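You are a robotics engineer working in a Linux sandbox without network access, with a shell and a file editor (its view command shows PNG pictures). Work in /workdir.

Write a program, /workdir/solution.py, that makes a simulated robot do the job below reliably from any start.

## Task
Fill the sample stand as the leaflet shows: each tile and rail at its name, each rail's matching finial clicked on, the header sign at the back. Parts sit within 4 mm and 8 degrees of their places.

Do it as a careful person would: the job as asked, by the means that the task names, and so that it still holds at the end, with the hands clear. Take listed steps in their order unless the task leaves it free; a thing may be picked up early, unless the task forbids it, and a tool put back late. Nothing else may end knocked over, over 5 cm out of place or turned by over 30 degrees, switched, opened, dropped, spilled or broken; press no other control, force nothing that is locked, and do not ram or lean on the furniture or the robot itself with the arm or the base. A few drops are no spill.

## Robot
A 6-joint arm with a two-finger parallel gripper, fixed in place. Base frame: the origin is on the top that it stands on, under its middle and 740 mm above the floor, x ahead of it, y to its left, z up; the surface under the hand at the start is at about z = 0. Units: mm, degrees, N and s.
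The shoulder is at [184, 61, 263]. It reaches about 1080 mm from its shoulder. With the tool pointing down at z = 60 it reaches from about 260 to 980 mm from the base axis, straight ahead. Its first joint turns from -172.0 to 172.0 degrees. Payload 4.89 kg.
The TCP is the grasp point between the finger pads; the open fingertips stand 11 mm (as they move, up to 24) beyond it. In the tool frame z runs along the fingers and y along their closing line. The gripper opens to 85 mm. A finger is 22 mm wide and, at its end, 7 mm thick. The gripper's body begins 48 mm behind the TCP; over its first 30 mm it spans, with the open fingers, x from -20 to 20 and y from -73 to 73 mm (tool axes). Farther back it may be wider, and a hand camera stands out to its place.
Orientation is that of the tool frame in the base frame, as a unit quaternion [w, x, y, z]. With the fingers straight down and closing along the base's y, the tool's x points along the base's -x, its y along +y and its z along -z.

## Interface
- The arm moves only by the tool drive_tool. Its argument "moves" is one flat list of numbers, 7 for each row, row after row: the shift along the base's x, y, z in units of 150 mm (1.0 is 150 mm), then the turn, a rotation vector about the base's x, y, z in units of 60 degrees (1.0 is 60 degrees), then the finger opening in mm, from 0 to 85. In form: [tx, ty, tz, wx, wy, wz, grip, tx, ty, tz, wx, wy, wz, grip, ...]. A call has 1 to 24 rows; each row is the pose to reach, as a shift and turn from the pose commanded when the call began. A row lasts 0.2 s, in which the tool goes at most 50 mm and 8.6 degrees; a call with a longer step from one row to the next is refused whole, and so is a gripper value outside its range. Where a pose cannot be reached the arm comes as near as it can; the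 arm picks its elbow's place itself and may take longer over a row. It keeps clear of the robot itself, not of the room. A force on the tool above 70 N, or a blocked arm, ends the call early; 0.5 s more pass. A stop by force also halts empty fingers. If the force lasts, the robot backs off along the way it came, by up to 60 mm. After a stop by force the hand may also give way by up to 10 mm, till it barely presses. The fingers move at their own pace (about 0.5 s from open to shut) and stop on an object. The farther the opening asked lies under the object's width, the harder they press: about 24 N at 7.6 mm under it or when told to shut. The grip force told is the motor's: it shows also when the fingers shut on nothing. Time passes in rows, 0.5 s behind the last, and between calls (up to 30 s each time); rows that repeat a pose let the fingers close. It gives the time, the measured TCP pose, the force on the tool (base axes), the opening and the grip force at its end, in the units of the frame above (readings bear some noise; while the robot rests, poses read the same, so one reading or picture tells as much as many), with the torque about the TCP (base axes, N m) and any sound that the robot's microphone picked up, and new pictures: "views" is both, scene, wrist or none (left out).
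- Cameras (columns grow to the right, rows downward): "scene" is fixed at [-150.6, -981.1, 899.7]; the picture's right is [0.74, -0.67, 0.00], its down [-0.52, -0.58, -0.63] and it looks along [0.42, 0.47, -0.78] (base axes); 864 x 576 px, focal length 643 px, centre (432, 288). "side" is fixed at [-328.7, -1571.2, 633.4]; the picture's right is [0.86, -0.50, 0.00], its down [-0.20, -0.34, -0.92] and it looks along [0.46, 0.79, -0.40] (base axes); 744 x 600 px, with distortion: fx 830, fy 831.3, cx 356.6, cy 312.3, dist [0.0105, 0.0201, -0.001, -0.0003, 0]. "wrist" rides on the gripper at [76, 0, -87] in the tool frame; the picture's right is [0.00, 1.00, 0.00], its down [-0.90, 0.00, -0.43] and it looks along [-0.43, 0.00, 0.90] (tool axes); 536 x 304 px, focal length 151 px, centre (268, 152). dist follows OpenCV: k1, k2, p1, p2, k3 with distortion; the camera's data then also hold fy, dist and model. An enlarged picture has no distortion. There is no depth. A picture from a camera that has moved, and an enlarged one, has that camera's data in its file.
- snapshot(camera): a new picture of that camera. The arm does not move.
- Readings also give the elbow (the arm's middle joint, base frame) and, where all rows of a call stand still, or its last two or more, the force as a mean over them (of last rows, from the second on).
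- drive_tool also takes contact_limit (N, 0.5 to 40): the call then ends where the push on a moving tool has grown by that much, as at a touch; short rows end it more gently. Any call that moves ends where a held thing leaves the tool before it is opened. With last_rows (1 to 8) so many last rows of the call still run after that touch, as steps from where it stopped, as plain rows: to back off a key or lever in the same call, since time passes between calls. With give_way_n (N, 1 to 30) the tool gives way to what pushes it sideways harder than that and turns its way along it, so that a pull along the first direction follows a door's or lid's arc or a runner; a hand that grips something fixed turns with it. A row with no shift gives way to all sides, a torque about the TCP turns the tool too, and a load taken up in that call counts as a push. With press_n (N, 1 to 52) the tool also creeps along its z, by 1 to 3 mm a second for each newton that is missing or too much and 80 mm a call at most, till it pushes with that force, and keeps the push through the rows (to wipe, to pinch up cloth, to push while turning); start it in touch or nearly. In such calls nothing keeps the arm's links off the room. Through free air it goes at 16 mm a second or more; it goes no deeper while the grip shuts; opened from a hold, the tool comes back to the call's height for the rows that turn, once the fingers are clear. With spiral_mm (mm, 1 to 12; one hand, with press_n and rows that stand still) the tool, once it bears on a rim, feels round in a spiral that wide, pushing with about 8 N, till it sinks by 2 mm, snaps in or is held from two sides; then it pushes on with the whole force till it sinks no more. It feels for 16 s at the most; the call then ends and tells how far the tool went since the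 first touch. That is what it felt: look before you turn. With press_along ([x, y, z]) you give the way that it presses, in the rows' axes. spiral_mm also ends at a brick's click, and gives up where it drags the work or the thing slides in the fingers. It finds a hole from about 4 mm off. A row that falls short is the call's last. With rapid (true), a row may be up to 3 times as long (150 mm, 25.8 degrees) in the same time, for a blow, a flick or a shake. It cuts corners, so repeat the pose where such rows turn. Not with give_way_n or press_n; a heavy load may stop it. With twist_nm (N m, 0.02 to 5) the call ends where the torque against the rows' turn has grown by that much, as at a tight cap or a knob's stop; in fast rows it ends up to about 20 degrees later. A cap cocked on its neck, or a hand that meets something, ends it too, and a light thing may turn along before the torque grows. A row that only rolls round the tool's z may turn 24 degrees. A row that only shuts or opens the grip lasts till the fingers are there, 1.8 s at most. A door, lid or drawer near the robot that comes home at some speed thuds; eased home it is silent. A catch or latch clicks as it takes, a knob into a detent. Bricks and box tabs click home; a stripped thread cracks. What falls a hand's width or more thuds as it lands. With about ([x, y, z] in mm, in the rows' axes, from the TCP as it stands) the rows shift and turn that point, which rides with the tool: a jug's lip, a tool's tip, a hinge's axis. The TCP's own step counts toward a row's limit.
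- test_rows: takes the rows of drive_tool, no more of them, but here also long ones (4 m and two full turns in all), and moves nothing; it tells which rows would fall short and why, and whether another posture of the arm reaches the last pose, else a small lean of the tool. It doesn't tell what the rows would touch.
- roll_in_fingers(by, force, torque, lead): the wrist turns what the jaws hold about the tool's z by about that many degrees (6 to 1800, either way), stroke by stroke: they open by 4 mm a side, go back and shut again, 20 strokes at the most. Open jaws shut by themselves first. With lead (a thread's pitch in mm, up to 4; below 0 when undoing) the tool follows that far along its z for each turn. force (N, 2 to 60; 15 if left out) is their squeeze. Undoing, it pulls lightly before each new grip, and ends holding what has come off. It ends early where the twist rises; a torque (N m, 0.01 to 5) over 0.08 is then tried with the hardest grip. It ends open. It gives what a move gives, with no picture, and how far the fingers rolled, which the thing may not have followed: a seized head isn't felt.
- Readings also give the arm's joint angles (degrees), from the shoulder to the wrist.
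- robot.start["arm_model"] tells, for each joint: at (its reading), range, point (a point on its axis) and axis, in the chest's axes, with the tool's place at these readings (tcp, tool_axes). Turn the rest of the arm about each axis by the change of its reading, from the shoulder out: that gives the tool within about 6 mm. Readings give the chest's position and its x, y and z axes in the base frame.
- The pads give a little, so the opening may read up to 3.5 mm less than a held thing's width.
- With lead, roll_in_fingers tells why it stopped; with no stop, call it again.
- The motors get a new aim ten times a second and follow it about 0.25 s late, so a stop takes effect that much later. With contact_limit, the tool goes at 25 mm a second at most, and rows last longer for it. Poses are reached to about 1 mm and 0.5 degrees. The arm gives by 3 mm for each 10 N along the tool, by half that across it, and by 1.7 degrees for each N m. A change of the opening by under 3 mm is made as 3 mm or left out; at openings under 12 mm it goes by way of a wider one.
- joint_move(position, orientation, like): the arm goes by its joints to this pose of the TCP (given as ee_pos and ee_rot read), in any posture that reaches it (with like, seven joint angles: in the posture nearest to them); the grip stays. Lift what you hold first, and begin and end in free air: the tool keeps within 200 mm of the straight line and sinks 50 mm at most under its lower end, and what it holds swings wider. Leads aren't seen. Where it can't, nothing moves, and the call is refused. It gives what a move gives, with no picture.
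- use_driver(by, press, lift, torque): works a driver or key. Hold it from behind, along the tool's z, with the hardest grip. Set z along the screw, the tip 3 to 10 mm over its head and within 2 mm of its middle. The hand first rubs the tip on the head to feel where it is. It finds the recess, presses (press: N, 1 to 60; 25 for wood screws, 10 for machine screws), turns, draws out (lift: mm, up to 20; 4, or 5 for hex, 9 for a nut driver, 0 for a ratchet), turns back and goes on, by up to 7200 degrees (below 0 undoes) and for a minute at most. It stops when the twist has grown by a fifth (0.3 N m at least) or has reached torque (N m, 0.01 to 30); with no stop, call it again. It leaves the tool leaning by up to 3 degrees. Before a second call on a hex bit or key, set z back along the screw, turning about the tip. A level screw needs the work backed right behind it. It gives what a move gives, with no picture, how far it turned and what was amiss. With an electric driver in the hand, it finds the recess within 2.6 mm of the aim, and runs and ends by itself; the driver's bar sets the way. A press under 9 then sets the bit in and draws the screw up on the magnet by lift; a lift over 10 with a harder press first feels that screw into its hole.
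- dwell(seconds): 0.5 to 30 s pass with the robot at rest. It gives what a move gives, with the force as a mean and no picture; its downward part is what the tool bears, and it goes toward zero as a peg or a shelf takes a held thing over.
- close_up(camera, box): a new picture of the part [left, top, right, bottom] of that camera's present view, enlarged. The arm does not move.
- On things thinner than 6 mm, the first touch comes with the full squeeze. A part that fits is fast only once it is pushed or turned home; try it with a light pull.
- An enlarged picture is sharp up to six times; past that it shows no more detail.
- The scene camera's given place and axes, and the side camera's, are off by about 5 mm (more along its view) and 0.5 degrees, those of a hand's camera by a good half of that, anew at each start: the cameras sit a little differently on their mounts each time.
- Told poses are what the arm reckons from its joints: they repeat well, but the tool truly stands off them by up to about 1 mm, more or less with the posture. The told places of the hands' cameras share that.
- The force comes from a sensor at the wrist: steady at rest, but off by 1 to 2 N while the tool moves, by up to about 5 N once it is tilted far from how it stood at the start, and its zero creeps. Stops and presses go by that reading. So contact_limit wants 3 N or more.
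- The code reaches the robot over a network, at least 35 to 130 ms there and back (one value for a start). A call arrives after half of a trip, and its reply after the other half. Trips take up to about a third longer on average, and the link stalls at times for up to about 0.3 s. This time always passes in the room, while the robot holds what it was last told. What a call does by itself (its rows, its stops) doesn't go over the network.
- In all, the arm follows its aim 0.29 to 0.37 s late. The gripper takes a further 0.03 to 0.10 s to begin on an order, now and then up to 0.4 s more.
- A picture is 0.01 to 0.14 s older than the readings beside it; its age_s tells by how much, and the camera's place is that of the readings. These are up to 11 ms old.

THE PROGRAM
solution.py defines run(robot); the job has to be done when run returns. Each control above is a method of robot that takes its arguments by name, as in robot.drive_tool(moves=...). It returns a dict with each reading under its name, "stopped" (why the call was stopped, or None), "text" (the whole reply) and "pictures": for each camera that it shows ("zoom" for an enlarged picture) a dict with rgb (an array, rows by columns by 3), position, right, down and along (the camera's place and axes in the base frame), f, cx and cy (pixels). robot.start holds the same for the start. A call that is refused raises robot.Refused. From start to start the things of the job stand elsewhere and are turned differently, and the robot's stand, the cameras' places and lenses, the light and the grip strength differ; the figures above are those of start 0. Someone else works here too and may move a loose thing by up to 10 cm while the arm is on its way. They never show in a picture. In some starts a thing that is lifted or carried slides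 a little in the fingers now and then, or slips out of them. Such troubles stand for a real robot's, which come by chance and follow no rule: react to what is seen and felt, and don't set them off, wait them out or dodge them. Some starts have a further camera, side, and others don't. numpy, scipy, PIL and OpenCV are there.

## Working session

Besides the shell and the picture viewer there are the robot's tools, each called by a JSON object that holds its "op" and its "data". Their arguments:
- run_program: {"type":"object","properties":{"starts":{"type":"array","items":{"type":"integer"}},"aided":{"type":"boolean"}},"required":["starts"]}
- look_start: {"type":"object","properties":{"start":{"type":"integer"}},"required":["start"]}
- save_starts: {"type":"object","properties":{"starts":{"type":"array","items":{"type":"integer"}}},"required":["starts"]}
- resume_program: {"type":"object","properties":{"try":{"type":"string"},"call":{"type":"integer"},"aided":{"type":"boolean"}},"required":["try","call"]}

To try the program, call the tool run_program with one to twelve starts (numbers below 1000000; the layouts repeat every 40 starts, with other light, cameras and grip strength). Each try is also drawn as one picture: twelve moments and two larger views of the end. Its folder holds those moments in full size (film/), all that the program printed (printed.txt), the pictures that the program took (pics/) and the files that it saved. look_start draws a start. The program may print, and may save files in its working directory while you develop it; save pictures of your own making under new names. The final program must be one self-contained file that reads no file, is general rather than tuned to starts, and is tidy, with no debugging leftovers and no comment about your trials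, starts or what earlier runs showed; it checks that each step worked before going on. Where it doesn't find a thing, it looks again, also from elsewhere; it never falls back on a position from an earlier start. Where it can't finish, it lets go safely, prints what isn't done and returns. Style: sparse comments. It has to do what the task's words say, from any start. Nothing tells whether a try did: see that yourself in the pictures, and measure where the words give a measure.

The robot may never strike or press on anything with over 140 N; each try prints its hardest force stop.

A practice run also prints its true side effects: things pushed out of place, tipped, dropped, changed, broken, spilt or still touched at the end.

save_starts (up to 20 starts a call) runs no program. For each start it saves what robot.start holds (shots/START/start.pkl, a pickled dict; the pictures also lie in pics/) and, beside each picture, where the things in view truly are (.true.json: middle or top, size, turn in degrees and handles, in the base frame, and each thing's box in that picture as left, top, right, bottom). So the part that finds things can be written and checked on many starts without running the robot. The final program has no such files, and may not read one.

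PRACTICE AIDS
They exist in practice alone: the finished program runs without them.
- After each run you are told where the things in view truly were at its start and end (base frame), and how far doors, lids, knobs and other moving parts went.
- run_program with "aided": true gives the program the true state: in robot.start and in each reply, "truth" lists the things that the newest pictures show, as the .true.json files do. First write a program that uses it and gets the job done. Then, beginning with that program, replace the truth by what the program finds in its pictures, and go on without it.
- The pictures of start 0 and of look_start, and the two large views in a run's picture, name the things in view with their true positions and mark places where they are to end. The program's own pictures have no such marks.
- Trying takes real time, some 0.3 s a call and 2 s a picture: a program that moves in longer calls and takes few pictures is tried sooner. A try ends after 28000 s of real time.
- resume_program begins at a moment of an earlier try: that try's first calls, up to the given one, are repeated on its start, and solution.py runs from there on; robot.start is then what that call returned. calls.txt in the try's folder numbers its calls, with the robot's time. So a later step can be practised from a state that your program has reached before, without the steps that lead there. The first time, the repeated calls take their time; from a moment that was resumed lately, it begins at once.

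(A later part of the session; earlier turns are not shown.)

{"op": "run_program", "data": {"starts": [66,58,74,53,79,42], "aided": true}}

```text
start 66: the program ran to its end; ended at 711 s after 462 calls; force stops 0; side effects: none; picture: runs/014_start66/film.png
truly, at the start (base frame, mm): sample stand middle [516.0, -323.0, 45.0], turned -175.0 degrees; blue enamel tile middle [777.0, -305.0, 47.0], turned 180.0 degrees; red enamel tile middle [873.0, -365.0, 47.0], turned 180.0 degrees; cream enamel tile middle [777.0, -245.0, 47.0], turned 180.0 degrees; green enamel tile middle [873.0, -245.0, 47.0], turned 180.0 degrees; black enamel tile middle [777.0, -365.0, 47.0], turned 180.0 degrees; yellow enamel tile middle [873.0, -305.0, 47.0], turned 180.0 degrees; header sign middle [825.0, -420.0, 49.0], turned 180.0 degrees; brass rail sample middle [230.0, -370.0, 56.0], turned 180.0 degrees; copper rail sample middle [175.0, -370.0, 56.0], turned 180.0 degrees; nickel rail sample middle [285.0, -370.0, 56.0], turned 180.0 degrees; brass finial middle [63.0, -400.0, 16.0], turned -102.0 degrees; copper finial middle [281.0, -173.0, 13.0], turned -112.0 degrees; nickel finial middle [254.0, -161.0, 16.0], turned 124.0 degrees
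truly, at the end (base frame, mm): sample stand middle [516.0, -323.0, 45.0], turned -175.0 degrees; blue enamel tile middle [637.0, -263.0, 46.0], turned 5.0 degrees; red enamel tile middle [567.0, -268.0, 46.0], turned -176.0 degrees; cream enamel tile middle [497.0, -274.0, 46.0], turned -175.0 degrees; green enamel tile middle [641.0, -317.0, 70.0], turned -175.0 degrees; black enamel tile middle [571.0, -323.0, 70.0], turned -176.0 degrees; yellow enamel tile middle [501.0, -329.0, 70.0], turned -175.0 degrees; header sign middle [576.0, -378.0, 112.0], turned -175.0 degrees; brass rail sample middle [396.0, -278.0, 55.0], turned -141.0 degrees; copper rail sample middle [401.0, -332.0, 55.0], turned -146.0 degrees; nickel rail sample middle [406.0, -386.0, 55.0], turned -176.0 degrees; brass finial middle [396.0, -278.0, 106.0], turned -52.0 degrees; copper finial middle [401.0, -332.0, 106.0], turned -100.0 degrees; nickel finial middle [406.0, -386.0, 106.0], turned 97.0 degrees; tile board middle [825.0, -320.0, 14.0], turned 180.0 degrees; rail board middle [230.0, -320.0, 15.0], turned -180.0 degrees
blue tile: it slipped out of the fingers (forced)
brass rail: it slipped out of the fingers (forced)
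The stand is filled.
[710] END real 450 cpu 95

start 58: the program ran to its end; ended at 623 s after 521 calls; force stops 0; side effects: none; picture: runs/014_start58/film.png
truly, at the start (base frame, mm): sample stand middle [523.0, -219.0, 45.0], turned -178.0 degrees; blue enamel tile middle [772.0, -218.0, 47.0], turned 179.0 degrees; red enamel tile middle [867.0, -279.0, 47.0], turned 179.0 degrees; cream enamel tile middle [773.0, -158.0, 47.0], turned 179.0 degrees; green enamel tile middle [869.0, -159.0, 47.0], turned 179.0 degrees; black enamel tile middle [771.0, -278.0, 47.0], turned 179.0 degrees; yellow enamel tile middle [868.0, -219.0, 47.0], turned 179.0 degrees; header sign middle [819.0, -333.0, 49.0], turned 179.0 degrees; brass rail sample middle [236.0, -272.0, 56.0], turned -179.0 degrees; copper rail sample middle [181.0, -274.0, 56.0], turned -179.0 degrees; nickel rail sample middle [291.0, -271.0, 56.0], turned -179.0 degrees; brass finial middle [44.0, -281.0, 16.0], turned -28.0 degrees; copper finial middle [319.0, -145.0, 25.0], turned 139.0 degrees; nickel finial middle [347.0, -69.0, 16.0], turned -83.0 degrees; rail board middle [235.0, -222.0, 15.0], turned -179.0 degrees; stand leaflet middle [222.0, -456.0, 133.0], turned -177.0 degrees
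truly, at the end (base frame, mm): sample stand middle [523.0, -219.0, 45.0], turned -178.0 degrees; blue enamel tile middle [646.0, -164.0, 46.0], turned -178.0 degrees; red enamel tile middle [576.0, -166.0, 46.0], turned -178.0 degrees; cream enamel tile middle [506.0, -168.0, 46.0], turned -178.0 degrees; green enamel tile middle [648.0, -218.0, 70.0], turned -178.0 degrees; black enamel tile middle [578.0, -221.0, 70.0], turned -178.0 degrees; yellow enamel tile middle [508.0, -223.0, 70.0], turned -178.0 degrees; header sign middle [580.0, -276.0, 112.0], turned -178.0 degrees; brass rail sample middle [406.0, -169.0, 55.0], turned -146.0 degrees; copper rail sample middle [407.0, -222.0, 55.0], turned -148.0 degrees; nickel rail sample middle [409.0, -276.0, 55.0], turned -164.0 degrees; brass finial middle [406.0, -169.0, 106.0], turned -26.0 degrees; copper finial middle [407.0, -222.0, 106.0], turned 127.0 degrees; nickel finial middle [409.0, -276.0, 106.0], turned -100.0 degrees; tile board middle [820.0, -233.0, 14.0], turned 179.0 degrees; rail board middle [235.0, -222.0, 15.0], turned -179.0 degrees
yellow tile: it slipped out of the fingers (forced)
copper rail: it slipped out of the fingers (forced)
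The stand is filled.
[623] END real 413 cpu 95

start 74: the program ran to its end; ended at 612 s after 400 calls; force stops 0; side effects: none; picture: runs/014_start74/film.png
truly, at the start (base frame, mm): sample stand middle [521.0, -212.0, 45.0], turned -180.0 degrees; blue enamel tile middle [777.0, -205.0, 47.0], turned 180.0 degrees; red enamel tile middle [873.0, -265.0, 47.0], turned 180.0 degrees; cream enamel tile middle [777.0, -145.0, 47.0], turned 180.0 degrees; green enamel tile middle [873.0, -145.0, 47.0], turned 180.0 degrees; black enamel tile middle [777.0, -265.0, 47.0], turned 180.0 degrees; yellow enamel tile middle [873.0, -205.0, 47.0], turned 180.0 degrees; header sign middle [825.0, -320.0, 49.0], turned 180.0 degrees; brass rail sample middle [217.0, -264.0, 56.0], turned 177.0 degrees; copper rail sample middle [162.0, -261.0, 56.0], turned 177.0 degrees; nickel rail sample middle [272.0, -267.0, 56.0], turned 177.0 degrees; brass finial middle [167.0, -166.0, 25.0], turned -3.0 degrees; copper finial middle [365.0, 5.0, 16.0], turned 134.0 degrees; nickel finial middle [209.0, -165.0, 25.0], turned 172.0 degrees; rail board middle [219.0, -214.0, 15.0], turned 177.0 degrees
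truly, at the end (base frame, mm): sample stand middle [521.0, -212.0, 45.0], turned -180.0 degrees; blue enamel tile middle [646.0, -160.0, 46.0], turned -180.0 degrees; red enamel tile middle [576.0, -161.0, 46.0], turned -180.0 degrees; cream enamel tile middle [506.0, -161.0, 46.0], turned -179.0 degrees; green enamel tile middle [646.0, -215.0, 70.0], turned 180.0 degrees; black enamel tile middle [576.0, -215.0, 70.0], turned -180.0 degrees; yellow enamel tile middle [506.0, -216.0, 70.0], turned -179.0 degrees; header sign middle [577.0, -272.0, 112.0], turned -180.0 degrees; brass rail sample middle [405.0, -159.0, 55.0], turned -147.0 degrees; copper rail sample middle [406.0, -213.0, 55.0], turned -134.0 degrees; nickel rail sample middle [406.0, -267.0, 55.0], turned -164.0 degrees; brass finial middle [405.0, -159.0, 106.0], turned -63.0 degrees; copper finial middle [406.0, -213.0, 106.0], turned 119.0 degrees; nickel finial middle [406.0, -267.0, 106.0], turned 142.0 degrees; tile board middle [825.0, -220.0, 14.0], turned -180.0 degrees; rail board middle [219.0, -214.0, 15.0], turned 177.0 degrees
yellow tile: it slipped out of the fingers (forced)
brass rail: it slipped out of the fingers (forced)
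The stand is filled.
[612] END real 417 cpu 104

start 53: the program ran to its end; ended at 1813 s after 1337 calls; force stops 0; side effects: none; picture: runs/014_start53/film.png
truly, at the start (base frame, mm): sample stand middle [529.0, -312.0, 45.0], turned -178.0 degrees; blue enamel tile middle [777.0, -305.0, 47.0], turned 180.0 degrees; red enamel tile middle [873.0, -365.0, 47.0], turned 180.0 degrees; cream enamel tile middle [777.0, -245.0, 47.0], turned 180.0 degrees; green enamel tile middle [873.0, -245.0, 47.0], turned 180.0 degrees; black enamel tile middle [777.0, -365.0, 47.0], turned 180.0 degrees; yellow enamel tile middle [873.0, -305.0, 47.0], turned 180.0 degrees; header sign middle [825.0, -420.0, 49.0], turned 180.0 degrees; brass rail sample middle [230.0, -388.0, 56.0], turned -179.0 degrees; copper rail sample middle [175.0, -389.0, 56.0], turned -179.0 degrees; nickel rail sample middle [285.0, -386.0, 56.0], turned -179.0 degrees; brass finial middle [175.0, -186.0, 16.0], turned 171.0 degrees; copper finial middle [283.0, -291.0, 25.0], turned 1.0 degrees; nickel finial middle [310.0, -120.0, 16.0], turned -85.0 degrees; stand leaflet middle [256.0, -557.0, 133.0], turned 180.0 degrees; rail board middle [229.0, -338.0, 15.0], turned -179.0 degrees
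truly, at the end (base frame, mm): sample stand middle [529.0, -312.0, 45.0], turned -178.0 degrees; blue enamel tile middle [652.0, -256.0, 46.0], turned 3.0 degrees; red enamel tile middle [582.0, -259.0, 46.0], turned -178.0 degrees; cream enamel tile middle [512.0, -262.0, 46.0], turned -177.0 degrees; green enamel tile middle [655.0, -312.0, 70.0], turned -178.0 degrees; black enamel tile middle [585.0, -314.0, 70.0], turned -178.0 degrees; yellow enamel tile middle [515.0, -317.0, 70.0], turned -178.0 degrees; header sign middle [587.0, -372.0, 112.0], turned -178.0 degrees; brass rail sample middle [412.0, -263.0, 55.0], turned -142.0 degrees; copper rail sample middle [414.0, -317.0, 55.0], turned -157.0 degrees; nickel rail sample middle [383.0, -372.0, 79.0], turned -162.0 degrees; brass finial middle [412.0, -263.0, 106.0], turned 143.0 degrees; copper finial middle [414.0, -317.0, 106.0], turned 18.0 degrees; nickel finial middle [310.0, -120.0, 16.0], turned -85.0 degrees; tile board middle [825.0, -320.0, 14.0], turned 180.0 degrees; rail board middle [229.0, -338.0, 15.0], turned -179.0 degrees
blue tile: it slipped out of the fingers (forced)
blue tile: it slipped out of the fingers
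nickel rail: it slipped out of the fingers (forced)
nickel rail: there is no way to take it
nickel rail: it is not to be found
nickel rail: it is not to be found
nickel rail: it is not to be found
Not in place: nickel rail, nickel finial
[1813] END real 1322 cpu 637

start 79: the program ran to its end; ended at 4940 s after 7270 calls; force stops 0; side effects: none; picture: runs/014_start79/film.png
truly, at the start (base frame, mm): sample stand middle [300.0, -480.0, 45.0], turned -90.0 degrees; blue enamel tile middle [305.0, -223.0, 47.0], turned -90.0 degrees; red enamel tile middle [365.0, -127.0, 47.0], turned -90.0 degrees; cream enamel tile middle [245.0, -223.0, 47.0], turned -90.0 degrees; green enamel tile middle [245.0, -127.0, 47.0], turned -90.0 degrees; black enamel tile middle [365.0, -223.0, 47.0], turned -90.0 degrees; yellow enamel tile middle [305.0, -127.0, 47.0], turned -90.0 degrees; header sign middle [420.0, -175.0, 49.0], turned -90.0 degrees; brass rail sample middle [370.0, -770.0, 56.0], turned -90.0 degrees; copper rail sample middle [370.0, -825.0, 56.0], turned -90.0 degrees; nickel rail sample middle [370.0, -715.0, 56.0], turned -90.0 degrees; brass finial middle [205.0, -905.0, 16.0], turned -61.0 degrees; copper finial middle [254.0, -718.0, 25.0], turned -123.0 degrees; nickel finial middle [207.0, -769.0, 13.0], turned 96.0 degrees
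truly, at the end (base frame, mm): sample stand middle [300.0, -480.0, 45.0], turned -90.0 degrees; blue enamel tile middle [249.0, -355.0, 46.0], turned -90.0 degrees; red enamel tile middle [249.0, -425.0, 46.0], turned -89.0 degrees; cream enamel tile middle [249.0, -494.0, 46.0], turned -90.0 degrees; green enamel tile middle [304.0, -359.0, 77.0], turned -90.0 degrees; black enamel tile middle [305.0, -425.0, 70.0], turned -90.0 degrees; yellow enamel tile middle [305.0, -495.0, 70.0], turned -90.0 degrees; header sign middle [358.0, -424.0, 112.0], turned -90.0 degrees; brass rail sample middle [246.0, -594.0, 55.0], turned -105.0 degrees; copper rail sample middle [300.0, -595.0, 55.0], turned -78.0 degrees; nickel rail sample middle [354.0, -595.0, 55.0], turned -90.0 degrees; brass finial middle [246.0, -594.0, 106.0], turned -61.0 degrees; copper finial middle [300.0, -595.0, 106.0], turned -107.0 degrees; nickel finial middle [21.0, -410.0, 13.0], turned 139.0 degrees; tile board middle [320.0, -175.0, 14.0], turned -90.0 degrees
truly, parts that move: blue mailer right front ear turns from 90 (shut) to 0 (open) degrees: -0 at the start, -0 to -0 on the way, -0 at the end
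header sign: it does not sit in its socket
header sign: it is not to be found
green tile: it slipped out of the fingers
green tile: it is not to be found
blue tile: it slipped out of the fingers (forced)
copper rail: it slipped out of the fingers (forced)
nickel finial: it is not where it was
nickel finial: it is not where it was
nickel finial: it does not go in
nickel finial: it is not to be found
header sign: it is not to be found
green tile: it is not to be found
nickel finial: it does not go in
nickel finial: it is not to be found
header sign: it is not to be found
green tile: it is not to be found
nickel finial: it slipped out of the fingers
nickel finial: it is not to be found
copper finial: it is not to be found
no clear way leads there
Not in place: header sign, green tile, nickel finial, copper finial
[4940] END real 3564 cpu 1569

start 42: the program ran to its end; ended at 746 s after 490 calls; force stops 0; side effects: none; picture: runs/014_start42/film.png
truly, at the start (base frame, mm): sample stand middle [520.0, -300.0, 45.0], turned -180.0 degrees; blue enamel tile middle [773.0, -311.0, 47.0], turned 178.0 degrees; red enamel tile middle [867.0, -374.0, 47.0], turned 178.0 degrees; cream enamel tile middle [776.0, -251.0, 47.0], turned 178.0 degrees; green enamel tile middle [872.0, -254.0, 47.0], turned 178.0 degrees; black enamel tile middle [771.0, -371.0, 47.0], turned 178.0 degrees; yellow enamel tile middle [869.0, -314.0, 47.0], turned 178.0 degrees; header sign middle [817.0, -427.0, 49.0], turned 178.0 degrees; brass rail sample middle [230.0, -370.0, 56.0], turned -180.0 degrees; copper rail sample middle [175.0, -370.0, 56.0], turned -180.0 degrees; nickel rail sample middle [285.0, -370.0, 56.0], turned -180.0 degrees; brass finial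 middle [175.0, -275.0, 25.0], turned 0.0 degrees; copper finial middle [291.0, -168.0, 16.0], turned 124.0 degrees; nickel finial middle [241.0, -263.0, 25.0], turned -128.0 degrees; stand leaflet middle [231.0, -546.0, 133.0], turned 177.0 degrees; rail board middle [230.0, -320.0, 15.0], turned -180.0 degrees
truly, at the end (base frame, mm): sample stand middle [520.0, -300.0, 45.0], turned -180.0 degrees; blue enamel tile middle [645.0, -249.0, 46.0], turned -180.0 degrees; red enamel tile middle [575.0, -249.0, 46.0], turned -180.0 degrees; cream enamel tile middle [505.0, -249.0, 46.0], turned -180.0 degrees; green enamel tile middle [645.0, -304.0, 70.0], turned 180.0 degrees; black enamel tile middle [575.0, -304.0, 70.0], turned 180.0 degrees; yellow enamel tile middle [505.0, -304.0, 70.0], turned -180.0 degrees; header sign middle [575.0, -360.0, 112.0], turned 180.0 degrees; brass rail sample middle [405.0, -246.0, 55.0], turned -150.0 degrees; copper rail sample middle [405.0, -299.0, 55.0], turned -29.0 degrees; nickel rail sample middle [405.0, -354.0, 55.0], turned -158.0 degrees; brass finial middle [405.0, -246.0, 106.0], turned 30.0 degrees; copper finial middle [405.0, -299.0, 106.0], turned 125.0 degrees; nickel finial middle [405.0, -354.0, 106.0], turned -111.0 degrees; tile board middle [821.0, -327.0, 14.0], turned 178.0 degrees; rail board middle [230.0, -320.0, 15.0], turned 180.0 degrees
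truly, parts that move: blue mailer right front ear turns from 90 (shut) to 0 (open) degrees: -0 at the start, -0 to -0 on the way, -0 at the end
yellow tile: it slipped out of the fingers (forced)
nickel rail: it slipped out of the fingers (forced)
copper rail: it does not go in
The stand is filled.
[746] END real 483 cpu 111
```

```bash
cd /workdir; ls runs | tail -8; echo ==79; grep -n -m1 -A42 "plan header sign" runs/014_start79/trace.txt | cut -c1-190
```

```text
013_start76
013_start79
014_start42
014_start53
014_start58
014_start66
014_start74
014_start79
==79
30:[153] plan header sign to stand width (5, 19) tcp in part [-0.    0.   78.12] [ 0.  0. -1.] lean [-0.   -0.13  0.  ] roll 44 room 25.0
31-[160]  fit fetch header sign v[42] 0.81 d[1.47 0.16 0.  ] [-0.01  0.05 -0.12]
32-[165] fetched header sign o 4.8
33-[172]  fit sight stand v[43] 0.67 d[ 0.44  0.61 -0.11] [-0.    0.01  0.  ]
34-[172]  fit scene_view stand v[44] 0.98 d[-0.44 -0.66  0.1 ] [ 0. -0. -0.]
35-[172]  fit sight header sign v[43, 44] 0.79 d[-0.64 -0.06  0.68] [ 0.2   0.17 -0.09]
36-[172] sight header sign True over seat [-1.07  0.02 38.63] yaw -0.4 up [-0.01 -0.33] 1.00 lean [-0.11 -0.04  0.  ] roll 20
37-[176]   stop: stopped in row 9: the force on the tool changed by as much a [ 360.7 -430.2  166.5] F [-0.8  1.5 -1.5] o 4.8
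38-[180]   stop: stopped in row 4: the force on the tool changed by as much a [ 360.4 -426.2  152.3] F [0.3 0.1 0.5] o 4.8
39-[180] sunk to [ 0.84 -0.45  1.03] yaw -0.1 up [0.08 0.15] 1.00
40-[189]  fit review stand v[45] 0.79 d[-0.36 -1.01  0.82] [ 0.02 -0.08 -0.05]
41-[189]  fit sits header sign v[45] 0.95 d[-0.03  0.24 -3.34] [ 0.73  0.27 -0.12]
42-[189] sits header sign stand False  TRUE [359.0, -425.0, 112.0] yaw -90.0 tilt 2
43-header sign: it does not sit in its socket
44-[193]  fit review stand v[46] 0.76 d[ 0.21 -0.37  0.13] [-0.04 -0.07 -0.05]
45-[193]  fit sits header sign v[46] 0.95 d[-0.05  0.23 -3.06] [ 0.66  0.47 -0.13]
46-[193] sits header sign stand False  TRUE [359.0, -425.0, 112.0] yaw -90.0 tilt 2
47-[212] scan header sign 49 [ 358.98 -425.33    0.  ] 150 TRUE [359.0, -425.0, 112.0] yaw -90.0 tilt 2 
48-     0.04 [ 209.11 -491.62   14.17] [0.57 0.79 0.22] 
49-     0.04 [ 183.37 -505.42   22.38] [-0.49 -0.86 -0.14] 
50-     0.04 [ 217.88 -511.78   20.2 ] [ 0.07 -0.99  0.1 ] 
51-     0.04 [ 211.4  -493.64   15.21] [-0.03 -0.99  0.13] 
52-     0.04 [ 220.37 -522.34   26.92] [ 0.14  0.98 -0.13] 
53-     kept 0
54-[250] scan header sign 52 [ 358.98 -425.33    0.  ] 260 TRUE [359.0, -425.0, 112.0] yaw -90.0 tilt 2 
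55-     0.53 [ 197.57 -143.42  178.56] [-0.17 -0.95 -0.26] 
56-     0.52 [ 138.1  -125.34  147.89] [0.27 0.86 0.44] 
57-     0.51 [ 142.34 -161.94  102.79] [-0.35 -0.76 -0.55] 
58-     0.51 [ 141.99 -161.8   102.37] [-0.35 -0.76 -0.55] 
59-     0.51 [ 129.14 -141.24    9.85] [-0.12 -0.7   0.7 ] 
60-     kept 3
61-[270]  fit examine header sign v[53] 0.40 d[-0.46  5.6   1.41] [ 2.07 -0.2  -5.02]
62-[278]  fit examine header sign v[53, 54] 0.27 d[ 0.73 -0.53 -0.43] [-0.53 -0.53  0.05]
63-[278] examine header sign False 54 merit 0.01 [ 197.57 -143.42  178.56] [-0.17 -0.95 -0.26] TRUE [359.0, -425.0, 112.0] yaw -90.0 tilt 2
64-[282]  fit examine header sign v[55] 0.18 d[-1.17 -1.52 -0.96] [-1.78  0.23  1.6 ]
65-[282] examine header sign False 55 merit None [ 138.1  -125.34  147.89] [0.27 0.86 0.44] TRUE [359.0, -425.0, 112.0] yaw -90.0 tilt 2
66-[285]  fit examine header sign v[56] 0.17 d[ 0.06 -1.28  2.2 ] [-1.56  0.81 -0.84]
67-[285] examine header sign False 56 merit None [ 142.34 -161.94  102.79] [-0.35 -0.76 -0.55] TRUE [359.0, -425.0, 112.0] yaw -90.0 tilt 2
68-[310] scan header sign 59 [  28.98 -425.48    0.  ] 240 TRUE [359.0, -425.0, 112.0] yaw -90.0 tilt 2 
69-     0.54 [-175.08 -154.54   70.53] [-0.21 -0.81 -0.55] 
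70-     0.54 [-154.2  -173.47   83.14] [0.08 0.9  0.43] 
71-     0.53 [-200.48 -141.3    57.94] [-0.08 -0.81 -0.58] 
72-     0.53 [-158.6  -171.1    72.78] [0.09 0.72 0.69] 
```

```bash
cd /workdir; echo ==53; grep -n -m1 -A40 "FORCED DROP nickel" runs/014_start53/trace.txt | cut -c1-190; grep -h "examine .*\(tile\|rail\|sign\) \(True\|False\)" runs/014_start{66,58,74,42}/trace.txt | cut -c1-170; grep -h "sunk to \[" runs/014_*/trace.txt | cut -c1-120
```

```text
==53
155:[492] FORCED DROP nickel rail [ 384.21 -374.32  105.18]
156-nickel rail: it slipped out of the fingers (forced)
157-[500]  fit review stand v[73] 0.96 d[-0.13  0.04  0.58] [-0.04  0.03 -0.01]
158-[500]  fit sits nickel rail v[73] 0.21 d[ 0.05 -0.04 -0.09] [-0.16 -0.21  0.  ]
159-[500] sits nickel rail stand False  TRUE [383.0, -372.0, 79.0] yaw -162.0 tilt 0
160-[504]  fit review rail board v[74] 0.95 d[-0.14  0.74 -0.8 ] [ 0.01 -0.04 -0.01]
161-[504]  fit sits nickel rail v[74] 0.11 d[ 0.06 -0.32  0.85] [-0.96 -0.56 -0.  ]
162-[504] sits nickel rail rail board False  TRUE [383.0, -372.0, 79.0] yaw -162.0 tilt 0
163-[527] scan nickel rail 77 [ 384.41 -374.22    0.  ] 150 TRUE [383.0, -372.0, 79.0] yaw -162.0 tilt 0 
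164-     0.54 [ 219.87 -429.27    7.68] [-1.   -0.05 -0.02] 
165-     0.54 [ 218.05 -429.02    8.1 ] [-1.   -0.04 -0.01] 
166-     0.52 [ 217.54 -429.07    8.74] [-1.   -0.04  0.03] 
167-     0.50 [ 217.57 -429.12    8.51] [-1.   -0.04  0.  ] 
168-     0.49 [ 210.37 -429.25    7.68] [-1.   -0.03 -0.01] 
169-     kept 1
170-[540]  fit examine nickel rail v[78] 0.53 d[-9.58  4.19  0.97] [ 0.59 -2.    0.  ]
171-[546]  fit examine nickel rail v[78, 79] 0.59 d[ 2.97 -1.1   2.46] [-1.5   0.73  0.  ]
172-[546] examine nickel rail True 79 merit 0.1 [ 215.01 -421.72   10.92] [-1.   -0.03 -0.01] TRUE [383.0, -372.0, 79.0] yaw -162.0 tilt 0
173-nickel rail: there is no way to take it
174-[580]  fit review rail board v[80] 0.95 d[ 0.08  0.37 -0.1 ] [-0.01  0.01 -0.05]
175-[580]  fit sits nickel rail v[80] 0.11 d[-0.28 -0.3   0.59] [-0.88  0.7   0.  ]
176-[580] sits nickel rail rail board False  TRUE [383.0, -372.0, 79.0] yaw -162.0 tilt 0
177-[603] scan nickel rail 83 [ 215.01 -421.72    0.  ] 150 TRUE [383.0, -372.0, 79.0] yaw -162.0 tilt 0 
178-     0.54 [  82.81 -247.84   75.52] [0.94 0.16 0.29] 
179-     0.51 [  82.08 -248.91   79.6 ] [-0.83 -0.55  0.12] 
180-     0.51 [  86.16 -252.45   82.34] [ 0.85  0.5  -0.14] 
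181-     0.51 [  82.03 -251.43   82.43] [-0.93 -0.2  -0.32] 
182-     0.50 [  82.74 -246.87   73.88] [-0.93 -0.19 -0.33] 
183-     kept 1
184-[618]  fit examine nickel rail v[84] 0.04 d[-0.83  1.78 -0.23] [1.26 0.74 0.  ]
185-[618] examine nickel rail False 84 merit 0.35 [  82.81 -247.84   75.52] [0.94 0.16 0.29] TRUE [383.0, -372.0, 79.0] yaw -162.0 tilt 0
186-[645] scan nickel rail 87 [ 215.01 -421.72    0.  ] 260 TRUE [383.0, -372.0, 79.0] yaw -162.0 tilt 0 
187-     1.13 [  80.03 -215.03   27.11] [1.   0.   0.02] 
188-     1.11 [  76.18 -215.14   27.38] [ 1.   -0.01  0.05] 
189-     1.09 [  79.86 -215.02   27.  ] [ 1.    0.01 -0.06] 
190-     1.08 [  76.37 -215.     26.9 ] [-1.    0.01 -0.03] 
191-     1.07 [  72.5  -215.05   27.2 ] [-1.    0.   -0.02] 
192-     kept 1
193-[663]  fit examine nickel rail v[88] 0.19 d[-2.33 -0.14 -1.86] [0.25 0.13 0.  ]
194-[663] examine nickel rail False 88 merit 0.79 [  80.03 -215.03   27.11] [1.   0.   0.02] TRUE [383.0, -372.0, 79.0] yaw -162.0 tilt 0
195-[688] scan nickel rail 91 [201.3  -92.01   0.  ] 240 TRUE [383.0, -372.0, 79.0] yaw -162.0 tilt 0 
[333] examine blue tile True 49 merit 0.47 [ 706.48 -268.78   45.73] [0.75 0.03 0.66] TRUE [707.0, -268.0, 47.0] yaw -154.0 tilt 49
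[197] examine yellow tile True 28 merit 0.5 [ 837.32 -219.01   63.21] [-0. -0.  1.] TRUE [837.0, -219.0, 63.0] yaw 180.0 tilt 0
[206] examine yellow tile True 28 merit 0.9 [ 582.96 -215.37   76.35] [ 0.01 -0.74  0.68] TRUE [583.0, -216.0, 76.0] yaw -180.0 tilt 48
[515] examine copper rail True 80 merit 0.93 [508.96 -15.49   9.68] [ 0.77 -0.64  0.01] TRUE [512.0, -19.0, 10.0] yaw 51.0 tilt 90
[148] sunk to [-0.61  0.47  0.28] yaw -0.1 up [ 0.09 -0.06] 1.00
[144] sunk to [-0.07  0.11  0.77] yaw -0.1 up [-0.27 -0.15] 1.00
[124] sunk to [-0.18  0.06 -0.21] yaw 0.0 up [ 0.01 -0.01] 1.00
[125] sunk to [ 0.83 -0.01 -0.06] yaw -0.1 up [-0.06  0.21] 1.00
[122] sunk to [-0.5   0.22  0.18] yaw -0.0 up [ 0.07 -0.03] 1.00
[180] sunk to [ 0.84 -0.45  1.03] yaw -0.1 up [0.08 0.15] 1.00
```

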